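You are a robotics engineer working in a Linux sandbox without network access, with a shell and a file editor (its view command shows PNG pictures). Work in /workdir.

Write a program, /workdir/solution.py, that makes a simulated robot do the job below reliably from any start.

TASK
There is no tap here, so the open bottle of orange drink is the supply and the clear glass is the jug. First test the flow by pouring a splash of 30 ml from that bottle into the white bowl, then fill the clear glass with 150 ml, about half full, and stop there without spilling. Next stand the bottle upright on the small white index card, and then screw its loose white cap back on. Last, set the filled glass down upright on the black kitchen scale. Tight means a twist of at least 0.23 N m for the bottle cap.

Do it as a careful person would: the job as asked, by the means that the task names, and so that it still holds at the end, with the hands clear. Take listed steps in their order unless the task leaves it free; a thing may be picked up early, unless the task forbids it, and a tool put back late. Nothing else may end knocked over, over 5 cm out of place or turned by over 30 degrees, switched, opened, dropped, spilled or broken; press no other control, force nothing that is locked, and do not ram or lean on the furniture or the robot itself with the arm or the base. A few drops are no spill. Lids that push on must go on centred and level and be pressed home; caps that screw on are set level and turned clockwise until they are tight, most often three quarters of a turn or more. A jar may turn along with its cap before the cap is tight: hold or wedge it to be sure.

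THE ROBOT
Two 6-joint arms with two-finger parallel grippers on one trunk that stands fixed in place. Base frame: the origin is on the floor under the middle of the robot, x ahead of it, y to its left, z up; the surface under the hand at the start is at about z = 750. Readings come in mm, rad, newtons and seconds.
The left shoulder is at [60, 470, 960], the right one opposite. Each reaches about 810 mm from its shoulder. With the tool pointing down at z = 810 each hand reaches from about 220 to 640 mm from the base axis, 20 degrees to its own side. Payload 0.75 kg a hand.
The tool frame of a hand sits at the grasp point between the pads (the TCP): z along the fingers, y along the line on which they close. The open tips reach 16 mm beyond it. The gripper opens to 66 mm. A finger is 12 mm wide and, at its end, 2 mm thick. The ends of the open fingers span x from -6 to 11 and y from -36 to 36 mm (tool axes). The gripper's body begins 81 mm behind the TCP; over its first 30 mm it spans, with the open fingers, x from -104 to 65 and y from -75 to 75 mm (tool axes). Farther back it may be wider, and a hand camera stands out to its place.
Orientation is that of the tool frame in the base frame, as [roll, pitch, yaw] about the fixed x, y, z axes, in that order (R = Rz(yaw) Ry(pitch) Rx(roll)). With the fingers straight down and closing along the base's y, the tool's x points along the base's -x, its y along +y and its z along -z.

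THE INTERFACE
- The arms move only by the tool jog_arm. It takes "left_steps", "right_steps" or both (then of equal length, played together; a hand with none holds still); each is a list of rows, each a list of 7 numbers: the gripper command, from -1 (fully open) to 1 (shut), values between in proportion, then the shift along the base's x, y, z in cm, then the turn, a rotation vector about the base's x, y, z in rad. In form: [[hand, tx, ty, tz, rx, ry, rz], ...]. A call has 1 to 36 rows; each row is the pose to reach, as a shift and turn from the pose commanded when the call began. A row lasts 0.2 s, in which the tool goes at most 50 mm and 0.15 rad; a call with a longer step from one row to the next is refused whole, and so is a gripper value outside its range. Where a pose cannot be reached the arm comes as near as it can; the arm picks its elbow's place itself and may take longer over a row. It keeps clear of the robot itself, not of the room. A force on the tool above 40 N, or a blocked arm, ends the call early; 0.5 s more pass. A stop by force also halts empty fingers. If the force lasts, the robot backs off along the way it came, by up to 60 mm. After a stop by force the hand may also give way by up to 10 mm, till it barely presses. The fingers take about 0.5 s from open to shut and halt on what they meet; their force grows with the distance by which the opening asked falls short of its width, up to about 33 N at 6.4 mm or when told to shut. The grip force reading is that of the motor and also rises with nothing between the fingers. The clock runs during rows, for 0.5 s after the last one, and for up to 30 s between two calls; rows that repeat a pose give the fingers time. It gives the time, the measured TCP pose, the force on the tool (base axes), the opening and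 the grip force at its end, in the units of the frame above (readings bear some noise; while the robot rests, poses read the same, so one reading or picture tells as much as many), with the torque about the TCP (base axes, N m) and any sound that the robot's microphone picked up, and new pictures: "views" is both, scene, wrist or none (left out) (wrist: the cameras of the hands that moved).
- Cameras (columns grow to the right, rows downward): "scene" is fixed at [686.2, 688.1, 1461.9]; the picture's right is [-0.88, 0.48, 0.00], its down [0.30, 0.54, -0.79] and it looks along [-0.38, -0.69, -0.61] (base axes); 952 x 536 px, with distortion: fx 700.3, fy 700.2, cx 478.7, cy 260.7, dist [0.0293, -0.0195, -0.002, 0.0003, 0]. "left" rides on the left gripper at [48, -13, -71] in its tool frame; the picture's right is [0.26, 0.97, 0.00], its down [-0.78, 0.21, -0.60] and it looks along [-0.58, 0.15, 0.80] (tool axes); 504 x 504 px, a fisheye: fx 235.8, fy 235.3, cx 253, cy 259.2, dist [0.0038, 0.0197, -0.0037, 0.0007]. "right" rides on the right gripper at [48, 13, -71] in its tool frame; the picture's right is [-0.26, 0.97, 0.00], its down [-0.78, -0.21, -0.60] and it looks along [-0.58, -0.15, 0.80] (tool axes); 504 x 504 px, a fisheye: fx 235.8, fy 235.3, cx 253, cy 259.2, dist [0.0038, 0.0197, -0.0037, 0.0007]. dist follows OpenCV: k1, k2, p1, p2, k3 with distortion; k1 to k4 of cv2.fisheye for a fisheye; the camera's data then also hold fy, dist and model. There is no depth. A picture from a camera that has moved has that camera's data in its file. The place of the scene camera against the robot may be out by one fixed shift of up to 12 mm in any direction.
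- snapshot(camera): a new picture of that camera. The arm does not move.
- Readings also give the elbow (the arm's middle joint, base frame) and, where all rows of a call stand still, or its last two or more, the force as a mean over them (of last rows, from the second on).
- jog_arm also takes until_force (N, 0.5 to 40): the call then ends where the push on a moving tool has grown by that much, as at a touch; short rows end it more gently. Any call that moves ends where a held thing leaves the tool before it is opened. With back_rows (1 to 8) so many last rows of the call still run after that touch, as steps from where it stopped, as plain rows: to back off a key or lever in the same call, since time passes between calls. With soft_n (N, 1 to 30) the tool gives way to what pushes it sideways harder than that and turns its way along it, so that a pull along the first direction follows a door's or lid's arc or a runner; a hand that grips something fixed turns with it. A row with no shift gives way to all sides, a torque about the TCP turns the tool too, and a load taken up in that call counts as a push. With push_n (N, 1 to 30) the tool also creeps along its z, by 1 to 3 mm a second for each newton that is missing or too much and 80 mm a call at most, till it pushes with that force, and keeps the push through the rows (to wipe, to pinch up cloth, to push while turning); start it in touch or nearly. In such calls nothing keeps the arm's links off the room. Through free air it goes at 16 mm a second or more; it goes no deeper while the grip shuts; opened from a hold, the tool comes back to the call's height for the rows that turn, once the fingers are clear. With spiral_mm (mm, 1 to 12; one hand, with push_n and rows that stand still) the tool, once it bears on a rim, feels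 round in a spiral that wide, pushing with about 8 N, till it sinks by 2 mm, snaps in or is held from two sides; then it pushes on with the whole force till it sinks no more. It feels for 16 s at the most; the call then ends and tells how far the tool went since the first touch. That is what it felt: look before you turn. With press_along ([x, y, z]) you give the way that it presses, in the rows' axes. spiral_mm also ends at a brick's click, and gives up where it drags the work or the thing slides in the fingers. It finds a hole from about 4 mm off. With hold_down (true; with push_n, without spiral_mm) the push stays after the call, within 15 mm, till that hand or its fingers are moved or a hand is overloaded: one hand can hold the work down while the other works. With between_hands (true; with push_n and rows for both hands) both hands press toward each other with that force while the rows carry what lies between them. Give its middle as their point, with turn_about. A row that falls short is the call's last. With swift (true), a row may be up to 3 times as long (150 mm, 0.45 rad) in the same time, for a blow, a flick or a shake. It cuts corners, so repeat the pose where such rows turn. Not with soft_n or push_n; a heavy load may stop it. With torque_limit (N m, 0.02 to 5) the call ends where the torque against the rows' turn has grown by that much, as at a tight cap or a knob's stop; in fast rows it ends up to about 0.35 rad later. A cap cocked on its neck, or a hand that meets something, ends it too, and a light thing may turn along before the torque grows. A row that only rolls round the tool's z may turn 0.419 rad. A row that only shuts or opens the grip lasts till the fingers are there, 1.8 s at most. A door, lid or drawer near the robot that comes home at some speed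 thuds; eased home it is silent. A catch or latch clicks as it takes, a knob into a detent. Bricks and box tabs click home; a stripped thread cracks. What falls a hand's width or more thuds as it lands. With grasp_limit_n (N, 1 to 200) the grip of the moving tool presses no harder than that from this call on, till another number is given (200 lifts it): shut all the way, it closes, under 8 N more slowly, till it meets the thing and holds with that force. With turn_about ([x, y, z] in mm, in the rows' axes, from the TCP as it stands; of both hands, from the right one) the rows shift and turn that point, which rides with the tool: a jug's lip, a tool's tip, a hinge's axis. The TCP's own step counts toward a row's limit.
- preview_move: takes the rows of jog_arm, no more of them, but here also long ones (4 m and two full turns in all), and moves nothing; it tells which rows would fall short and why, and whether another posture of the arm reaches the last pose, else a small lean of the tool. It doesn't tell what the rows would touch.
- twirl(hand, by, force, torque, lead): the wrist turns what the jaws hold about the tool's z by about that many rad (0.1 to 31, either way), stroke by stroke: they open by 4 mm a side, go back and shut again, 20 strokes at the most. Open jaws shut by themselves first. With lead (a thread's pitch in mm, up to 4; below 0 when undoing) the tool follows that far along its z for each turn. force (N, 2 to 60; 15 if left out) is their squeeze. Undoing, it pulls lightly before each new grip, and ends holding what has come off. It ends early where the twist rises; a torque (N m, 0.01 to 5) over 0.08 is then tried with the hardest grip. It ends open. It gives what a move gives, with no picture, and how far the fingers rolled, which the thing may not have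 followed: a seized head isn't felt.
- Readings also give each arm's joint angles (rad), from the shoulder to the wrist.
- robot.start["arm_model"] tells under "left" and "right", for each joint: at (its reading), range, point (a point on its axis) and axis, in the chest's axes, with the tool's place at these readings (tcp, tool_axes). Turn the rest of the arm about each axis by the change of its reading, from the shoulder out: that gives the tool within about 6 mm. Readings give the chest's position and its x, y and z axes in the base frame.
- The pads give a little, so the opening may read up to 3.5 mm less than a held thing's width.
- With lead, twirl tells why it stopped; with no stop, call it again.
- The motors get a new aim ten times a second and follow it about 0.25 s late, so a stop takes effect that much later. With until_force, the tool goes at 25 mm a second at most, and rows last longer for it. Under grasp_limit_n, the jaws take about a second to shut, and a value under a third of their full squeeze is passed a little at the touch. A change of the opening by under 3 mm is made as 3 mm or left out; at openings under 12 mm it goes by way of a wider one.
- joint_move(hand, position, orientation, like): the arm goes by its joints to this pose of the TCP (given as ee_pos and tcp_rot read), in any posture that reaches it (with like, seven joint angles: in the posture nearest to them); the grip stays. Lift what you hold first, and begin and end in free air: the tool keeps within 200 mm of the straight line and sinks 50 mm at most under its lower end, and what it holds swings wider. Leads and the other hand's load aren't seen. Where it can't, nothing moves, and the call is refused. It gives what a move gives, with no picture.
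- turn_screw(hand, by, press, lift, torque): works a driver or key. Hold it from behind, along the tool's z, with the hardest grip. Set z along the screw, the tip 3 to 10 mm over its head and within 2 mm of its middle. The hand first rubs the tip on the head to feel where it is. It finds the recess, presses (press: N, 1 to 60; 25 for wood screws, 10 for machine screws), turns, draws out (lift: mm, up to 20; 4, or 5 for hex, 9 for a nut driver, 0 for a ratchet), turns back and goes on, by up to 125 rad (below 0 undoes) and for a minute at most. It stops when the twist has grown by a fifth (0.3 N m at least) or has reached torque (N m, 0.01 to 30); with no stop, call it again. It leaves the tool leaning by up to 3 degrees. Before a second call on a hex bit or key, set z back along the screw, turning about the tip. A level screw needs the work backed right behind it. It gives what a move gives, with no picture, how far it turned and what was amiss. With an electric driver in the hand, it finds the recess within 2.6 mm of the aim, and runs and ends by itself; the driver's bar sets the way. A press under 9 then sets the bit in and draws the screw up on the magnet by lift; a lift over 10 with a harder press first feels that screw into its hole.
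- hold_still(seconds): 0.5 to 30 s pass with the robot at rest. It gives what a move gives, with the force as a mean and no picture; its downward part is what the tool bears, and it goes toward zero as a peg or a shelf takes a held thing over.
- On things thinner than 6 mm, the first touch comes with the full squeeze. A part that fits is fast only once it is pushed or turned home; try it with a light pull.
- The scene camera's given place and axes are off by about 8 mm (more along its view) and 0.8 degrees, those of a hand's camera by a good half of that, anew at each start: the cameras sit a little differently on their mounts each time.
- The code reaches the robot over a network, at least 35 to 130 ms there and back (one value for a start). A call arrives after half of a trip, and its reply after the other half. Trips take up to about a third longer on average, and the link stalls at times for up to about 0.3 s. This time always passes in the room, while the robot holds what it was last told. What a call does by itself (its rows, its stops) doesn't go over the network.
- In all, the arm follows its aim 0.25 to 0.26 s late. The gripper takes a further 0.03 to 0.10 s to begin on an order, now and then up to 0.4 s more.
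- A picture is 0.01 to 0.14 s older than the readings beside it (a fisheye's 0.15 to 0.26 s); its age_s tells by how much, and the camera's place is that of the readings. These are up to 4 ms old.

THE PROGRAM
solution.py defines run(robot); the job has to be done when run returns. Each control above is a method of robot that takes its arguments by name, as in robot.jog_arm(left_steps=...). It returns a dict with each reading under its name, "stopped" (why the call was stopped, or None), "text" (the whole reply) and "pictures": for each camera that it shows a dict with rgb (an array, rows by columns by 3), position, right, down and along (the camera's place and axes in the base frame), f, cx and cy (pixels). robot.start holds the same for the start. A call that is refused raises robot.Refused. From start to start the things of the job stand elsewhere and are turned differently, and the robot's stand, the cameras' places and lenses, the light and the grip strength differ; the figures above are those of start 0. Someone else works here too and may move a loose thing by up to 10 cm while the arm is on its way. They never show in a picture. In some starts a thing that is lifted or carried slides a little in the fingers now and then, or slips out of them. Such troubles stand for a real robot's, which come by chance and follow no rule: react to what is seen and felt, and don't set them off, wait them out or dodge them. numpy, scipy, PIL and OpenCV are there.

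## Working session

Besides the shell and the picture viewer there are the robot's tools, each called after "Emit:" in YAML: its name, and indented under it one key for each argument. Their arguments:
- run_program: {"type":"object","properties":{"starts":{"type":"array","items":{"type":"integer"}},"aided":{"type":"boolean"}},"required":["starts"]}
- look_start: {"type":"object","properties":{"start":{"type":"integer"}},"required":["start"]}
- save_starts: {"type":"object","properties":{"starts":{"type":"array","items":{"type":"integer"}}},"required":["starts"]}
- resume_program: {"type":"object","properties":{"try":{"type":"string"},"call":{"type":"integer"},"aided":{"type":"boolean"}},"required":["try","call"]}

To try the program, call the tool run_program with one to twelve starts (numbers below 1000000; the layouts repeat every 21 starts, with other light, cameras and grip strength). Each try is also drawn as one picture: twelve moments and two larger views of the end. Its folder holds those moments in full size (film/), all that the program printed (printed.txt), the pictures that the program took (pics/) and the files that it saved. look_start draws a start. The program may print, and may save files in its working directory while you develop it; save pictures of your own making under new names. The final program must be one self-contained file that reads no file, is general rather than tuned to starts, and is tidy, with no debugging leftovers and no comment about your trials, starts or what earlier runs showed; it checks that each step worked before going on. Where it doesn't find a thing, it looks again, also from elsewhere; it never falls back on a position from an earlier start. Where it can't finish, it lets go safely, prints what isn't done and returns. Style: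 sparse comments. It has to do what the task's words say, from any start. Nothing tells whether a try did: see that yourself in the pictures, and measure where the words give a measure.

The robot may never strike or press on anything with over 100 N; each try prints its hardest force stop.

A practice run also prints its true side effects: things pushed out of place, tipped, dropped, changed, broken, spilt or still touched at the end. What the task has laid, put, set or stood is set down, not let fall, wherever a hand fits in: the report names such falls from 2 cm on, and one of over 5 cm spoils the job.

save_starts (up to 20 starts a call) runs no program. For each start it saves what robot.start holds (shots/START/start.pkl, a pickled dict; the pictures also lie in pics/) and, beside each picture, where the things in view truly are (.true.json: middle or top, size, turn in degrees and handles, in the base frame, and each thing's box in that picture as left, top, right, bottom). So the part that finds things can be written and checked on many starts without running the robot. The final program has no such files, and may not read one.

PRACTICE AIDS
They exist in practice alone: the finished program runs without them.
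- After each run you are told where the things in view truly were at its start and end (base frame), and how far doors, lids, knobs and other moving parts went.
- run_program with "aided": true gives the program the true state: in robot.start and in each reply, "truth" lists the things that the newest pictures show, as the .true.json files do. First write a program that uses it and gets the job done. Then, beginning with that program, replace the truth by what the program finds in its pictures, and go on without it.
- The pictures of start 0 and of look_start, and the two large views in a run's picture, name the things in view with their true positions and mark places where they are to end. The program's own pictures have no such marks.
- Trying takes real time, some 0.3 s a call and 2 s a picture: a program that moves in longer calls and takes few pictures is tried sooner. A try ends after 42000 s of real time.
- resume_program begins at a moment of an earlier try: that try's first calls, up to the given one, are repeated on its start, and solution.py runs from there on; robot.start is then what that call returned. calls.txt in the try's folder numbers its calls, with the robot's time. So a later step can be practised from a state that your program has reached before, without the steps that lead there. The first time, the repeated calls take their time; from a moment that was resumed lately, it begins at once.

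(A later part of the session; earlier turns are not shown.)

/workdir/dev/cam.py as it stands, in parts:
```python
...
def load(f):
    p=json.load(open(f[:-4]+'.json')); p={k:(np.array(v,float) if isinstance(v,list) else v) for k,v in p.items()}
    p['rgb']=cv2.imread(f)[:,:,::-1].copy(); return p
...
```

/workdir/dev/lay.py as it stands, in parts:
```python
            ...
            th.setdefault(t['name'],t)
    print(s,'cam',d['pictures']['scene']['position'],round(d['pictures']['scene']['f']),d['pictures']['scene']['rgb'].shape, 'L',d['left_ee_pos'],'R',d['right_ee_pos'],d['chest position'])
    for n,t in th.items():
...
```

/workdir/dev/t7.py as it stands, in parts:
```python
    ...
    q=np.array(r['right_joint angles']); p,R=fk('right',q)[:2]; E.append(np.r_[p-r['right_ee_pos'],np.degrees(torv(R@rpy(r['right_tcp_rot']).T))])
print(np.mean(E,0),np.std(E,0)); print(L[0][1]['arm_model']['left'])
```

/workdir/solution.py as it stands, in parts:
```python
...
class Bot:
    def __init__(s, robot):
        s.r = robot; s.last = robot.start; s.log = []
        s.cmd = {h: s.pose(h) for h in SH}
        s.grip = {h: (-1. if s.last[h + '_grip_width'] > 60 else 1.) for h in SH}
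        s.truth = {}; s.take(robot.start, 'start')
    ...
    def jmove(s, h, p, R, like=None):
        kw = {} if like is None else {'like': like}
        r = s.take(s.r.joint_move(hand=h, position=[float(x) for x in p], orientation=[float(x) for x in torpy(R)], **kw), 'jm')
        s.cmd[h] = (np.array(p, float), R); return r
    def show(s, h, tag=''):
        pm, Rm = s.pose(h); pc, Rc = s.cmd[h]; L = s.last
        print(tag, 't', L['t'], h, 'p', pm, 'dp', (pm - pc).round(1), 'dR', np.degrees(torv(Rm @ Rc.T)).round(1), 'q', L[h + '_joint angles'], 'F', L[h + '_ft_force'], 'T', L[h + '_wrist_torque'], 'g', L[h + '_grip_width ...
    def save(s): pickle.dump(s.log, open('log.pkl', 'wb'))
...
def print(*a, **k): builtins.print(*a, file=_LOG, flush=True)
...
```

View /workdir/view/a.png

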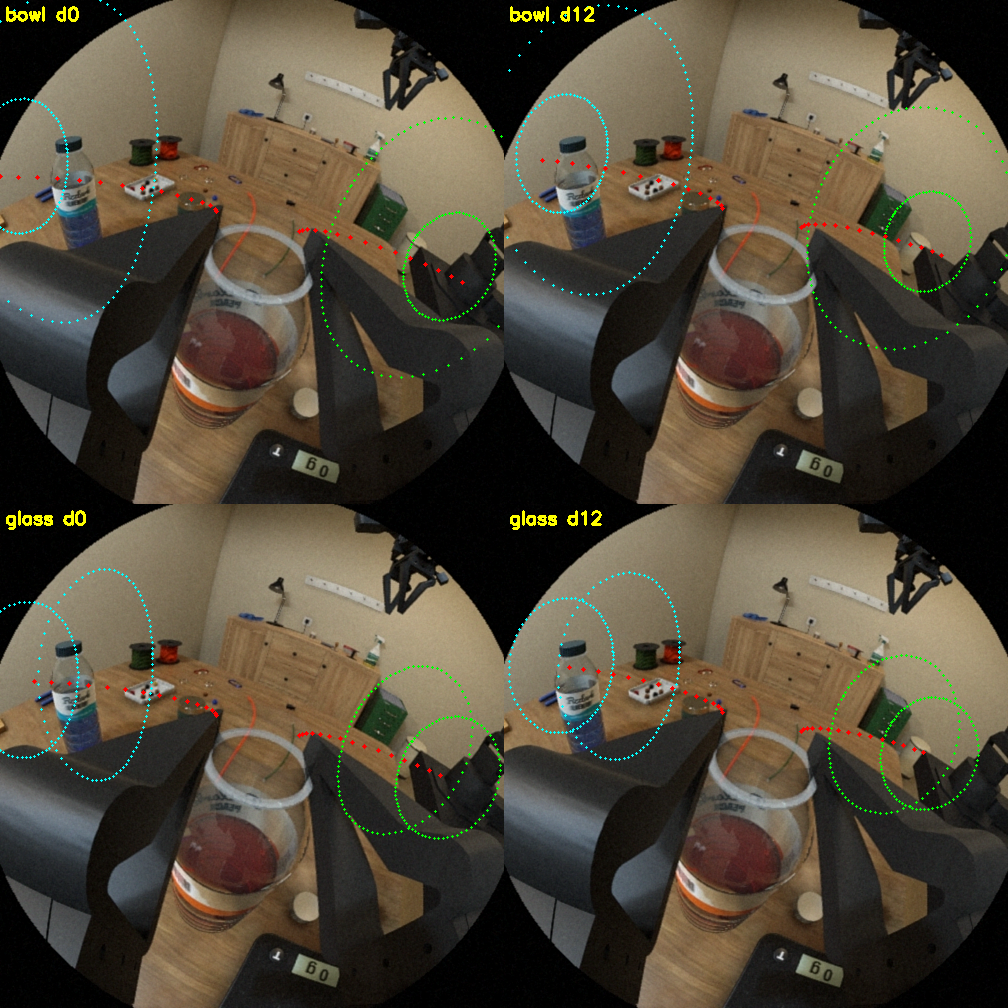

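```bash
mkdir -p /workdir/src; cd /workdir
cat > src/a_arm.py <<'E'
"""Pour 30 ml into the bowl and 150 ml into the glass, cap the bottle on the card, set the glass on the scale.

Lengths are in mm and angles in rad, in the base frame, unless a name says otherwise.
"""
import cv2
import numpy as np
from scipy.optimize import least_squares
from scipy.spatial.transform import Rotation

TABLE = 750.0
UP = np.array([0.0, 0.0, 1.0])


class Trouble(Exception):
    """A step did not work and could not be mended."""


def rot(vector):
    return Rotation.from_rotvec(np.array(vector, float)).as_matrix()


def rotvec(matrix):
    return Rotation.from_matrix(matrix).as_rotvec()


def rot_y(angle):
    return rot([0, angle, 0])


def rot_z(angle):
    return rot([0, 0, angle])


def heading(angle):
    return np.array([np.cos(angle), np.sin(angle), 0.0])


def at(xy, z):
    return np.array([xy[0], xy[1], z], float)


def span(a, b):
    return float(np.hypot(a[0] - b[0], a[1] - b[1]))


def tool(yaw, pitch, roll=0.0):
    """Fingers along yaw, pitched below the horizontal; the camera is below at roll 0 and on top at roll pi."""
    z = heading(yaw) * np.cos(pitch) - UP * np.sin(pitch)
    y = heading(yaw + np.pi / 2)
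    return np.stack([np.cross(y, z), y, z], 1) @ rot_z(roll)


def ease(count):
    u = np.arange(1, count + 1) / count
    return 0.6 * u + 0.4 * u * u * (3 - 2 * u)


class Arm:
    """Moves one arm along joint paths, commanding ahead of each joint's sag and friction."""

    UPPER, KINK, FORE, HAND = np.hypot(60, 300), np.arctan2(60, 300), 300.0, 199.7
    LOW = np.array([-3.0, -1.8, 0.3, -3.0, 0.06, -2.9])
    HIGH = np.array([3.0, 1.21, 3.05, 3.0, 2.17, 2.9])
    STIFFNESS = np.array([145e3, 220e3])
    EASY_REACH = 545.0

    def __init__(self, bot, name):
        self.bot, self.name = bot, name
        self.side = 1.0 if name == 'right' else -1.0
        start = bot.state
        self.shoulder = np.array(start['chest position']) + start['arm_model'][name]['point'][1]
        self.sag = np.array([0.0, 0.025, 0.006, 0.0, 0.003, 0.0])
        self.friction = np.array([0.003, 0.021, 0.008, 0.003, 0.006, 0.003])
        self.aim = self.q
        self.grip = -1.0
        self.load = 0.0

    def read(self, what):
        return np.array(self.bot.state[f'{self.name}_{what}'], float)

    @property
    def q(self):
        return np.delete(self.read('joint angles'), 2)

    @property
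    def p(self):
        return self.forward(self.q)[0]

    @property
    def R(self):
        return self.forward(self.q)[1]

    @property
    def opening(self):
        return float(self.read('grip_width'))

    def forward(self, q):
        base = rot_z(self.side * q[0])
        fore = base @ rot_y(q[1] + q[2])
        elbow = self.shoulder + base @ rot_y(q[1]) @ [60, 0, 300]
        R = fore @ rot_z(self.side * q[3]) @ rot_y(q[4]) @ rot_z(self.side * q[5])
        return elbow + fore[:, 2] * self.FORE + R[:, 2] * self.HAND, R, elbow

    def inverse(self, p, R):
        w = p - R[:, 2] * self.HAND - self.shoulder
        cos = np.clip((w @ w - self.UPPER ** 2 - self.FORE ** 2) / (2 * self.UPPER * self.FORE), -1, 1)
        bend = np.arccos(cos)
        lift = np.arctan2(np.hypot(w[0], w[1]), w[2]) - np.arctan2(self.FORE * np.sin(bend), self.UPPER + self.FORE * cos)
        return self.with_wrist([self.side * np.arctan2(w[1], w[0]), lift - self.KINK, bend + self.KINK], R)

    def with_wrist(self, q, R):
        M = (rot_z(self.side * q[0]) @ rot_y(q[1] + q[2])).T @ R
        wrist = [self.side * np.arctan2(M[1, 2], M[0, 2]), np.arccos(np.clip(M[2, 2], -1, 1)),
                 self.side * np.arctan2(M[2, 1], -M[2, 0])]
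        return np.r_[q[:3], wrist]

    def bearing(self, p):
        return float(np.arctan2(p[1] - self.shoulder[1], p[0] - self.shoulder[0]))

    def reach(self, p, R):
        return float(np.linalg.norm(p - R[:, 2] * self.HAND - self.shoulder))

    def can(self, p, R, reach=EASY_REACH):
        q = self.inverse(p, R)
        return self.reach(p, R) <= reach and bool(np.all(q > self.LOW) and np.all(q < self.HIGH))

    def yielding(self, q, force):
        """How far the joints give way to a downward force on the tool."""
        p, _, elbow = self.forward(q)
        levers = np.array([span(p, self.shoulder), span(p, self.shoulder) - span(elbow, self.shoulder)])
        return np.r_[0, force * levers / self.STIFFNESS, 0, 0, 0]

    def take_over(self):
        """Make the commanded pose a known one."""
        p, R, _ = self.forward(self.q - self.sag)
        self.bot.call('joint_move', hand=self.name, position=p.tolist(),
                      orientation=Rotation.from_matrix(R).as_euler('xyz').tolist(), like=self.read('joint angles').tolist())
        self.aim = self.inverse(p, R)

    def send(self, aims, **options):
        """Command these joint angles, a row each; gives the reason for a stop, or None."""
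        rows, last = [], self.aim
        for aim in aims:
            (a, A, _), (b, B, _) = self.forward(last), self.forward(aim)
            count = int(max(np.linalg.norm(b - a) / 46, np.linalg.norm(rotvec(B @ A.T)) / 0.135)) + 1
            rows += [last + (aim - last) * (i + 1) / count for i in range(count)]
            last = aim
        for first in range(0, len(rows), 36):
            p0, R0, _ = self.forward(self.aim)
            poses = [self.forward(q) for q in rows[first:first + 36]]
            steps = [[self.grip, *((p - p0) / 10).tolist(), *rotvec(R @ R0.T).tolist()] for p, R, _ in poses]
            reply = self.bot.call('jog_arm', **{f'{self.name}_steps': steps}, **options)
            self.aim = rows[first + len(steps) - 1]
            if reply['stopped']:
                self.aim = self.q
                return reply['stopped']
        return None

    def follow(self, path, press=0.0, learn=True, lean=0, rest=1, **options):
        """Follow joint angles. press: newtons downward; lean: the way that shoulder and elbow both push."""
        start, way = self.q, np.zeros(6)
        passed, aims = start.copy(), []
        for q in path:
            moved = np.abs(q - passed) > 0.0012
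            way[moved], passed[moved] = np.sign(q - passed)[moved], q[moved]
            if lean:
                way[1:3] = lean
            if press:
                way[1], way[2] = 1, way[2] or 1
            aim = q - self.sag - self.yielding(q, self.load - press) + way * self.friction
            aims.append(np.where(way == 0, self.aim, aim))
        stopped = self.send(aims + aims[-1:] * rest, **options)
        if learn and not stopped and not press:
            error = self.q - path[-1]
            valid = (way != 0) & ((np.abs(self.q - start) > 0.001) | (error * way < 0)) & (np.abs(error) < 0.04)
            self.sag += 0.55 * error * valid
            self.friction = np.maximum(self.friction - 0.25 * error * way * valid, 0.001)
        return stopped

    def straight(self, p, R, step, turn, about):
        p0, R0, _ = self.forward(self.q)
        w = rotvec(R @ R0.T)
        a, b = p0 + R0 @ about, p + R @ about
        path = []
        for u in ease(int(max(np.linalg.norm(b - a) / step, np.linalg.norm(w) / turn)) + 1):
            Ru = rot(w * u) @ R0
            path.append(self.inverse(a + (b - a) * u - Ru @ about, Ru))
        if np.any(path[-1] < self.LOW) or np.any(path[-1] > self.HIGH):
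            raise Trouble(f'the {self.name} hand cannot reach {np.round(p).tolist()}')
        return path

    def line(self, p, R=None, step=25.0, turn=0.08, within=4.0, about=(0, 0, 0), **options):
        """A straight move through free air; step and turn are per row of 0.2 s."""
        R = self.R if R is None else R
        for attempt in range(4):
            stopped = self.follow(self.straight(p, R, step, turn, np.array(about, float)), **options)
            if stopped:
                if attempt >= 2:
                    raise Trouble(f'the {self.name} arm was stopped: {stopped}')
                step, turn = step / 2, turn / 2
            elif np.linalg.norm(self.p - p) < within and np.linalg.norm(rotvec(R @ self.R.T)) < 0.01 * within:
                return
        if np.linalg.norm(self.p - p) > 15:
            raise Trouble(f'the {self.name} arm did not arrive')

    def swing(self, q, step=0.11, **options):
        """A move by the joints, for changes of posture high above the table."""
        for _ in range(3):
            start = self.q
            stopped = self.follow([start + (q - start) * u for u in ease(int(np.abs(q - start).max() / step) + 1)], **options)
            if not stopped:
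                return
            step /= 2
        raise Trouble(f'the {self.name} arm was stopped: {stopped}')

    def stretch(self, p, R):
        """Near full stretch, shoulder and elbow turning against each other read as a large force: go up and over."""
        for _ in range(2):
            start, goal = self.q, self.inverse(p, R)
            shoulder, elbow = (goal - start)[1:3]
            if shoulder * elbow < 0 and abs(elbow) > 0.02:
                top = self.with_wrist([goal[0], min(start[1], goal[1]), min(start[2], goal[2])], R)
                self.swing(top, 0.04, lean=-1)
                shoulder = 1
            self.swing(goal, 0.03, lean=np.sign(shoulder))
            if np.linalg.norm(self.p - p) < 2.5:
                return

    def lower(self, floor, step=4.0):
        """Go down until something bears the hand, at most to this height; gives whether it did."""
        p, R = self.p, self.R
        for z in np.arange(p[2] - step, floor - step, -step):
            stopped = self.follow([self.inverse(at(p, z), R)], learn=False, lean=1)
            if stopped or self.p[2] - z > 7:
                self.relax()
                return True
        return False

    def relax(self):
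        """Stay here, pressing no more than the hand's load does."""
        self.send([self.q - self.sag] * 2)

    def set_opening(self, width, **options):
        self.grip = float(np.clip(1 - width / 33, -1, 1))
        self.send([self.aim] * 4, **options)
        return self.opening


class Bot:
    """The robot's newest readings and its two arms."""

    def __init__(self, robot):
        self.robot = robot
        self.state = dict(robot.start)
        self.left, self.right = Arm(self, 'left'), Arm(self, 'right')

    def call(self, control, **arguments):
        try:
            reply = getattr(self.robot, control)(**arguments)
        except self.robot.Refused as refusal:
            raise Trouble(f'{control} was refused: {refusal}') from refusal
        self.state.update(reply)
        return reply
E
cat > dev/harness.py <<'E'


# ---- dev harness
import builtins, pickle, signal, time, traceback
_LOG = open('log.txt', 'w'); CALLS = []; TRUTH = {}; T0 = time.time(); TAG = ['']
def log(*a): builtins.print(*[np.round(x, 1) if isinstance(x, np.ndarray) else round(x, 2) if isinstance(x, float) else x for x in a], file=_LOG, flush=True)
def _truth(r):
    for t in r.get('truth') or []:
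        if t['centre'][0] < 720 or t['name'] not in ('sports drink bottle', 'bottle cap'): TRUTH[t['name']] = t
_call = Bot.call
def _logged(self, control, **a):
    r = _call(self, control, **a); _truth(r)
    e = {k: v for k, v in self.state.items() if k not in ('pictures', 'text', 'arm_model', 'truth')}
    e.update(control=control, wall=time.time() - T0, tag=TAG[0], truth={k: dict(v) for k, v in TRUTH.items()}, aim={x.name: x.aim.copy() for x in (self.left, self.right)},
             args={k: v for k, v in a.items() if 'steps' not in k}, stopped=r.get('stopped'),
             pictures={c: {k: (cv2.imencode('.png', v)[1] if k == 'rgb' else v) for k, v in p.items()} for c, p in (r.get('pictures') or {}).items()})
    pickle.dump(e, _DUMP); _DUMP.flush()
    if r.get('stopped'): log('STOP', self.state['t'], TAG[0], r['stopped'][:110])
    return r
_DUMP = open('calls.pkl', 'wb'); Bot.call = _logged
NAMES = dict(bottle='sports drink bottle', cap='bottle cap', card='index card', bowl='cereal bowl', glass='tumbler', scale='kitchen scale')
def true(n): return np.array(TRUTH[NAMES[n]]['centre'], float)
def told(*ns): return ' '.join(f"{n}{[int(v) for v in t['centre']]}y{t['yaw']:.0f}t{t.get('tilt')}".replace(' ', '') for n in ns for t in [TRUTH.get(NAMES[n])] if t)
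def show(arm, tag, *ns): log(tag, arm.bot.state['t'], arm.name[0], arm.p, 'F', np.round(arm.read('ft_force')).astype(int).tolist(), 'Tz', float(arm.read('wrist_torque') @ arm.R[:, 2]), 'g', arm.opening, told(*ns))
def shot(bot, cam, tag): TAG[0] = tag; r = bot.call('snapshot', camera=cam); TAG[0] = ''; return r
class Watchdog(BaseException): pass
def _alarm(*a): raise Watchdog()
def watched(fn, robot, minutes):
    signal.signal(signal.SIGALRM, _alarm); signal.alarm(int(minutes * 60)); _truth(robot.start)
    try: fn(robot)
    except BaseException: log(traceback.format_exc()[-900:]); builtins.print('ended by exception')
    log('real minutes', (time.time() - T0) / 60)
E
cat > dev/build.py <<'E'
import sys,glob
parts=sorted(glob.glob('/workdir/src/*.py'))
s='\n\n'.join(open(f).read() for f in parts)
if len(sys.argv)>1: s+=open('/workdir/dev/harness.py').read()+''.join(open(f).read() for f in sys.argv[1:])
compile(s,'solution.py','exec'); open('/workdir/solution.py','w').write(s); print(len(s.split('\n')),'lines')
E
python3 - <<'E'
import json,glob,numpy as np
seen={}
for s in range(40):
    T={}
    for f in glob.glob(f'/workdir/shots/{s}/pics/*.true.json'):
        for t in json.load(open(f))['things']: T[(t['name'],tuple(t['centre']))]=t
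    for t in T.values():
        c=t['centre']; top=t.get('foot_top_z',[0,0])[1]
        if top>790 and c[0]<780 and t['name'] not in('cereal bowl','tumbler','sports drink bottle'): seen.setdefault(t['name'],[]).append([*c[:2],top])
for k,v in seen.items(): v=np.array(v); print(k,len(v),v.min(0),v.max(0))
import pickle
for s in range(21):
    st=pickle.load(open(f'/workdir/shots/{s}/start.pkl','rb')); print(s,st['left_ee_pos'],st['right_ee_pos'],st['left_grip_width'],st['chest position'],np.round(st['right_joint angles'],1).tolist() if abs(st['right_ee_pos'][1])>300 else '')
E
```

```text
shaker lid 40 [626. 198. 834.] [706. 336. 834.]
pepper shaker 16 [626. 235. 831.] [677. 336. 831.]
salt shaker 15 [656. 198. 831.] [706. 298. 831.]
0 [260.4, 128.4, 1115.5] [271.9, -100.7, 1109.3] 65.9 [-0.1, 0.1, 960.1] 
1 [263.3, 122.6, 1086.5] [307.5, -176.7, 1117.5] 66.0 [-0.1, -0.2, 960.0] 
2 [264.6, 120.0, 1099.3] [280.8, -72.3, 1059.4] 66.0 [-0.2, 0.0, 960.1] 
3 [312.9, 166.9, 1111.7] [364.6, -668.9, 1046.6] 65.9 [-0.0, -0.2, 960.1] [-0.6, 0.0, 0.0, 1.6, -0.0, 1.6, -0.6]
4 [264.2, 119.3, 1117.4] [312.7, -166.0, 1059.9] 66.0 [-0.0, -0.0, 960.0] 
5 [312.8, 167.0, 1083.7] [324.9, -140.4, 1060.5] 66.1 [-0.0, -0.0, 959.9] 
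6 [328.2, 132.9, 1059.8] [270.0, -104.9, 1060.7] 65.9 [0.0, -0.1, 960.0] 
7 [302.8, 183.8, 1083.7] [364.0, -671.3, 1048.5] 66.0 [-0.1, 0.1, 960.0] [-0.6, 0.0, 0.0, 1.6, -0.0, 1.6, -0.6]
8 [322.6, 146.1, 1060.9] [326.6, -137.4, 1060.0] 66.0 [-0.1, -0.1, 959.9] 
9 [273.1, 99.5, 1110.0] [269.3, -108.0, 1112.1] 65.9 [-0.0, 0.1, 960.0] 
10 [308.7, 174.4, 1115.6] [340.6, -702.8, 1066.8] 66.0 [0.0, -0.3, 960.0] [-0.7, 0.0, 0.0, 1.5, -0.0, 1.6, -0.7]
11 [358.7, 216.2, 1060.6] [275.8, -88.9, 1094.6] 66.1 [-0.2, 0.1, 960.0] 
12 [261.1, 125.9, 1114.7] [274.0, -93.8, 1060.3] 66.0 [-0.0, 0.1, 960.0] 
13 [261.7, 125.4, 1102.9] [276.3, -86.8, 1059.1] 66.0 [-0.1, 0.1, 959.9] 
14 [303.2, 184.3, 1112.3] [327.6, -135.7, 1059.9] 66.0 [0.0, -0.1, 960.0] 
15 [311.7, 168.9, 1060.4] [275.7, -88.5, 1059.8] 66.0 [0.0, 0.0, 960.0] 
16 [357.8, 216.8, 1060.5] [338.2, -705.1, 1048.1] 65.9 [0.1, 0.1, 960.3] [-0.7, 0.0, 0.0, 1.6, 0.0, 1.6, -0.7]
17 [298.4, 191.2, 1089.5] [283.7, -60.5, 1059.9] 66.1 [-0.0, -0.0, 959.8] 
18 [265.1, 118.8, 1091.6] [269.6, -107.4, 1103.5] 65.9 [-0.1, -0.2, 960.0] 
19 [379.4, 255.7, 1060.0] [285.1, -52.9, 1094.7] 66.0 [-0.0, -0.0, 960.1] 
20 [316.1, 160.7, 1060.1] [313.2, -165.8, 1114.0] 66.1 [0.2, 0.2, 960.0] 
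```

```bash
cd /workdir; ls; ls dev src runs; cat src/a_arm.py
```

```text
dev
pics
runs
shots
solution.py
src
start0
view
dev:
build.py
cam.py
crop.py
e1.py
e2.py
e3.py
e4.py
e5.py
e6.py
e7.py
e8.py
fitk.py
harness.py
lay.py
lay.txt
lib0.py
mont.py
plot.py
short.py
t1.py
t2.py
t3.py
t4.py
t5.py
t6.py
t7.py
t8.py
tab.py
trace.py

runs:
003_start2
004_start2
005_start2
005_start4
006_start2
007_start2
008_start2
009_start2
010_start2
011_start2
011_start4
012_start12
012_start2
012_start8
013_start12
013_start2
013_start7

src:
a_arm.py
"""Pour 30 ml into the bowl and 150 ml into the glass, cap the bottle on the card, set the glass on the scale.

Lengths are in mm and angles in rad, in the base frame, unless a name says otherwise.
"""
import cv2
import numpy as np
from scipy.optimize import least_squares
from scipy.spatial.transform import Rotation

TABLE = 750.0
UP = np.array([0.0, 0.0, 1.0])


class Trouble(Exception):
    """A step did not work and could not be mended."""


def rot(vector):
    return Rotation.from_rotvec(np.array(vector, float)).as_matrix()


def rotvec(matrix):
    return Rotation.from_matrix(matrix).as_rotvec()


def rot_y(angle):
    return rot([0, angle, 0])


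def rot_z(angle):
    return rot([0, 0, angle])


def heading(angle):
    return np.array([np.cos(angle), np.sin(angle), 0.0])


def at(xy, z):
    return np.array([xy[0], xy[1], z], float)


def span(a, b):
    return float(np.hypot(a[0] - b[0], a[1] - b[1]))


def tool(yaw, pitch, roll=0.0):
    """Fingers along yaw, pitched below the horizontal; the camera is below at roll 0 and on top at roll pi."""
    z = heading(yaw) * np.cos(pitch) - UP * np.sin(pitch)
    y = heading(yaw + np.pi / 2)
    return np.stack([np.cross(y, z), y, z], 1) @ rot_z(roll)


def ease(count):
    u = np.arange(1, count + 1) / count
    return 0.6 * u + 0.4 * u * u * (3 - 2 * u)


class Arm:
    """Moves one arm along joint paths, commanding ahead of each joint's sag and friction."""

    UPPER, KINK, FORE, HAND = np.hypot(60, 300), np.arctan2(60, 300), 300.0, 199.7
    LOW = np.array([-3.0, -1.8, 0.3, -3.0, 0.06, -2.9])
    HIGH = np.array([3.0, 1.21, 3.05, 3.0, 2.17, 2.9])
    STIFFNESS = np.array([145e3, 220e3])
    EASY_REACH = 545.0

    def __init__(self, bot, name):
        self.bot, self.name = bot, name
        self.side = 1.0 if name == 'right' else -1.0
        start = bot.state
        self.shoulder = np.array(start['chest position']) + start['arm_model'][name]['point'][1]
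        self.sag = np.array([0.0, 0.025, 0.006, 0.0, 0.003, 0.0])
        self.friction = np.array([0.003, 0.021, 0.008, 0.003, 0.006, 0.003])
        self.aim = self.q
        self.grip = -1.0
        self.load = 0.0

    def read(self, what):
        return np.array(self.bot.state[f'{self.name}_{what}'], float)

    @property
    def q(self):
        return np.delete(self.read('joint angles'), 2)

    @property
    def p(self):
        return self.forward(self.q)[0]

    @property
    def R(self):
        return self.forward(self.q)[1]

    @property
    def opening(self):
        return float(self.read('grip_width'))

    def forward(self, q):
        base = rot_z(self.side * q[0])
        fore = base @ rot_y(q[1] + q[2])
        elbow = self.shoulder + base @ rot_y(q[1]) @ [60, 0, 300]
        R = fore @ rot_z(self.side * q[3]) @ rot_y(q[4]) @ rot_z(self.side * q[5])
        return elbow + fore[:, 2] * self.FORE + R[:, 2] * self.HAND, R, elbow

    def inverse(self, p, R):
        w = p - R[:, 2] * self.HAND - self.shoulder
        cos = np.clip((w @ w - self.UPPER ** 2 - self.FORE ** 2) / (2 * self.UPPER * self.FORE), -1, 1)
        bend = np.arccos(cos)
        lift = np.arctan2(np.hypot(w[0], w[1]), w[2]) - np.arctan2(self.FORE * np.sin(bend), self.UPPER + self.FORE * cos)
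        return self.with_wrist([self.side * np.arctan2(w[1], w[0]), lift - self.KINK, bend + self.KINK], R)

    def with_wrist(self, q, R):
        M = (rot_z(self.side * q[0]) @ rot_y(q[1] + q[2])).T @ R
        wrist = [self.side * np.arctan2(M[1, 2], M[0, 2]), np.arccos(np.clip(M[2, 2], -1, 1)),
                 self.side * np.arctan2(M[2, 1], -M[2, 0])]
        return np.r_[q[:3], wrist]

    def bearing(self, p):
        return float(np.arctan2(p[1] - self.shoulder[1], p[0] - self.shoulder[0]))

    def reach(self, p, R):
        return float(np.linalg.norm(p - R[:, 2] * self.HAND - self.shoulder))

    def can(self, p, R, reach=EASY_REACH):
        q = self.inverse(p, R)
        return self.reach(p, R) <= reach and bool(np.all(q > self.LOW) and np.all(q < self.HIGH))

    def yielding(self, q, force):
        """How far the joints give way to a downward force on the tool."""
        p, _, elbow = self.forward(q)
        levers = np.array([span(p, self.shoulder), span(p, self.shoulder) - span(elbow, self.shoulder)])
        return np.r_[0, force * levers / self.STIFFNESS, 0, 0, 0]

    def take_over(self):
        """Make the commanded pose a known one."""
        p, R, _ = self.forward(self.q - self.sag)
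        self.bot.call('joint_move', hand=self.name, position=p.tolist(),
                      orientation=Rotation.from_matrix(R).as_euler('xyz').tolist(), like=self.read('joint angles').tolist())
        self.aim = self.inverse(p, R)

    def send(self, aims, **options):
        """Command these joint angles, a row each; gives the reason for a stop, or None."""
        rows, last = [], self.aim
        for aim in aims:
            (a, A, _), (b, B, _) = self.forward(last), self.forward(aim)
            count = int(max(np.linalg.norm(b - a) / 46, np.linalg.norm(rotvec(B @ A.T)) / 0.135)) + 1
            rows += [last + (aim - last) * (i + 1) / count for i in range(count)]
            last = aim
        for first in range(0, len(rows), 36):
            p0, R0, _ = self.forward(self.aim)
            poses = [self.forward(q) for q in rows[first:first + 36]]
            steps = [[self.grip, *((p - p0) / 10).tolist(), *rotvec(R @ R0.T).tolist()] for p, R, _ in poses]
            reply = self.bot.call('jog_arm', **{f'{self.name}_steps': steps}, **options)
            self.aim = rows[first + len(steps) - 1]
            if reply['stopped']:
                self.aim = self.q
                return reply['stopped']
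        return None

    def follow(self, path, press=0.0, learn=True, lean=0, rest=1, **options):
        """Follow joint angles. press: newtons downward; lean: the way that shoulder and elbow both push."""
        start, way = self.q, np.zeros(6)
        passed, aims = start.copy(), []
        for q in path:
            moved = np.abs(q - passed) > 0.0012
            way[moved], passed[moved] = np.sign(q - passed)[moved], q[moved]
            if lean:
                way[1:3] = lean
            if press:
                way[1], way[2] = 1, way[2] or 1
            aim = q - self.sag - self.yielding(q, self.load - press) + way * self.friction
            aims.append(np.where(way == 0, self.aim, aim))
        stopped = self.send(aims + aims[-1:] * rest, **options)
        if learn and not stopped and not press:
            error = self.q - path[-1]
            valid = (way != 0) & ((np.abs(self.q - start) > 0.001) | (error * way < 0)) & (np.abs(error) < 0.04)
            self.sag += 0.55 * error * valid
            self.friction = np.maximum(self.friction - 0.25 * error * way * valid, 0.001)
        return stopped

    def straight(self, p, R, step, turn, about):
        p0, R0, _ = self.forward(self.q)
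        w = rotvec(R @ R0.T)
        a, b = p0 + R0 @ about, p + R @ about
        path = []
        for u in ease(int(max(np.linalg.norm(b - a) / step, np.linalg.norm(w) / turn)) + 1):
            Ru = rot(w * u) @ R0
            path.append(self.inverse(a + (b - a) * u - Ru @ about, Ru))
        if np.any(path[-1] < self.LOW) or np.any(path[-1] > self.HIGH):
            raise Trouble(f'the {self.name} hand cannot reach {np.round(p).tolist()}')
        return path

    def line(self, p, R=None, step=25.0, turn=0.08, within=4.0, about=(0, 0, 0), **options):
        """A straight move through free air; step and turn are per row of 0.2 s."""
        R = self.R if R is None else R
        for attempt in range(4):
            stopped = self.follow(self.straight(p, R, step, turn, np.array(about, float)), **options)
            if stopped:
                if attempt >= 2:
                    raise Trouble(f'the {self.name} arm was stopped: {stopped}')
                step, turn = step / 2, turn / 2
            elif np.linalg.norm(self.p - p) < within and np.linalg.norm(rotvec(R @ self.R.T)) < 0.01 * within:
                return
        if np.linalg.norm(self.p - p) > 15:
            raise Trouble(f'the {self.name} arm did not arrive')

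    def swing(self, q, step=0.11, **options):
        """A move by the joints, for changes of posture high above the table."""
        for _ in range(3):
            start = self.q
            stopped = self.follow([start + (q - start) * u for u in ease(int(np.abs(q - start).max() / step) + 1)], **options)
            if not stopped:
                return
            step /= 2
        raise Trouble(f'the {self.name} arm was stopped: {stopped}')

    def stretch(self, p, R):
        """Near full stretch, shoulder and elbow turning against each other read as a large force: go up and over."""
        for _ in range(2):
            start, goal = self.q, self.inverse(p, R)
            shoulder, elbow = (goal - start)[1:3]
            if shoulder * elbow < 0 and abs(elbow) > 0.02:
                top = self.with_wrist([goal[0], min(start[1], goal[1]), min(start[2], goal[2])], R)
                self.swing(top, 0.04, lean=-1)
                shoulder = 1
            self.swing(goal, 0.03, lean=np.sign(shoulder))
            if np.linalg.norm(self.p - p) < 2.5:
                return

    def lower(self, floor, step=4.0):
        """Go down until something bears the hand, at most to this height; gives whether it did."""
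        p, R = self.p, self.R
        for z in np.arange(p[2] - step, floor - step, -step):
            stopped = self.follow([self.inverse(at(p, z), R)], learn=False, lean=1)
            if stopped or self.p[2] - z > 7:
                self.relax()
                return True
        return False

    def relax(self):
        """Stay here, pressing no more than the hand's load does."""
        self.send([self.q - self.sag] * 2)

    def set_opening(self, width, **options):
        self.grip = float(np.clip(1 - width / 33, -1, 1))
        self.send([self.aim] * 4, **options)
        return self.opening


class Bot:
    """The robot's newest readings and its two arms."""

    def __init__(self, robot):
        self.robot = robot
        self.state = dict(robot.start)
        self.left, self.right = Arm(self, 'left'), Arm(self, 'right')

    def call(self, control, **arguments):
        try:
            reply = getattr(self.robot, control)(**arguments)
        except self.robot.Refused as refusal:
            raise Trouble(f'{control} was refused: {refusal}') from refusal
        self.state.update(reply)
        return reply
```

```bash
cd /workdir; cat dev/harness.py dev/build.py
```

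```text
# ---- dev harness
import builtins, pickle, signal, time, traceback
_LOG = open('log.txt', 'w'); CALLS = []; TRUTH = {}; T0 = time.time(); TAG = ['']
def log(*a): builtins.print(*[np.round(x, 1) if isinstance(x, np.ndarray) else round(x, 2) if isinstance(x, float) else x for x in a], file=_LOG, flush=True)
def _truth(r):
    for t in r.get('truth') or []:
        if t['centre'][0] < 720 or t['name'] not in ('sports drink bottle', 'bottle cap'): TRUTH[t['name']] = t
_call = Bot.call
def _logged(self, control, **a):
    r = _call(self, control, **a); _truth(r)
    e = {k: v for k, v in self.state.items() if k not in ('pictures', 'text', 'arm_model', 'truth')}
    e.update(control=control, wall=time.time() - T0, tag=TAG[0], truth={k: dict(v) for k, v in TRUTH.items()}, aim={x.name: x.aim.copy() for x in (self.left, self.right)},
             args={k: v for k, v in a.items() if 'steps' not in k}, stopped=r.get('stopped'),
             pictures={c: {k: (cv2.imencode('.png', v)[1] if k == 'rgb' else v) for k, v in p.items()} for c, p in (r.get('pictures') or {}).items()})
    pickle.dump(e, _DUMP); _DUMP.flush()
    if r.get('stopped'): log('STOP', self.state['t'], TAG[0], r['stopped'][:110])
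    return r
_DUMP = open('calls.pkl', 'wb'); Bot.call = _logged
NAMES = dict(bottle='sports drink bottle', cap='bottle cap', card='index card', bowl='cereal bowl', glass='tumbler', scale='kitchen scale')
def true(n): return np.array(TRUTH[NAMES[n]]['centre'], float)
def told(*ns): return ' '.join(f"{n}{[int(v) for v in t['centre']]}y{t['yaw']:.0f}t{t.get('tilt')}".replace(' ', '') for n in ns for t in [TRUTH.get(NAMES[n])] if t)
def show(arm, tag, *ns): log(tag, arm.bot.state['t'], arm.name[0], arm.p, 'F', np.round(arm.read('ft_force')).astype(int).tolist(), 'Tz', float(arm.read('wrist_torque') @ arm.R[:, 2]), 'g', arm.opening, told(*ns))
def shot(bot, cam, tag): TAG[0] = tag; r = bot.call('snapshot', camera=cam); TAG[0] = ''; return r
class Watchdog(BaseException): pass
def _alarm(*a): raise Watchdog()
def watched(fn, robot, minutes):
    signal.signal(signal.SIGALRM, _alarm); signal.alarm(int(minutes * 60)); _truth(robot.start)
    try: fn(robot)
    except BaseException: log(traceback.format_exc()[-900:]); builtins.print('ended by exception')
    log('real minutes', (time.time() - T0) / 60)
import sys,glob
parts=sorted(glob.glob('/workdir/src/*.py'))
s='\n\n'.join(open(f).read() for f in parts)
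if len(sys.argv)>1: s+=open('/workdir/dev/harness.py').read()+''.join(open(f).read() for f in sys.argv[1:])
compile(s,'solution.py','exec'); open('/workdir/solution.py','w').write(s); print(len(s.split('\n')),'lines')
```

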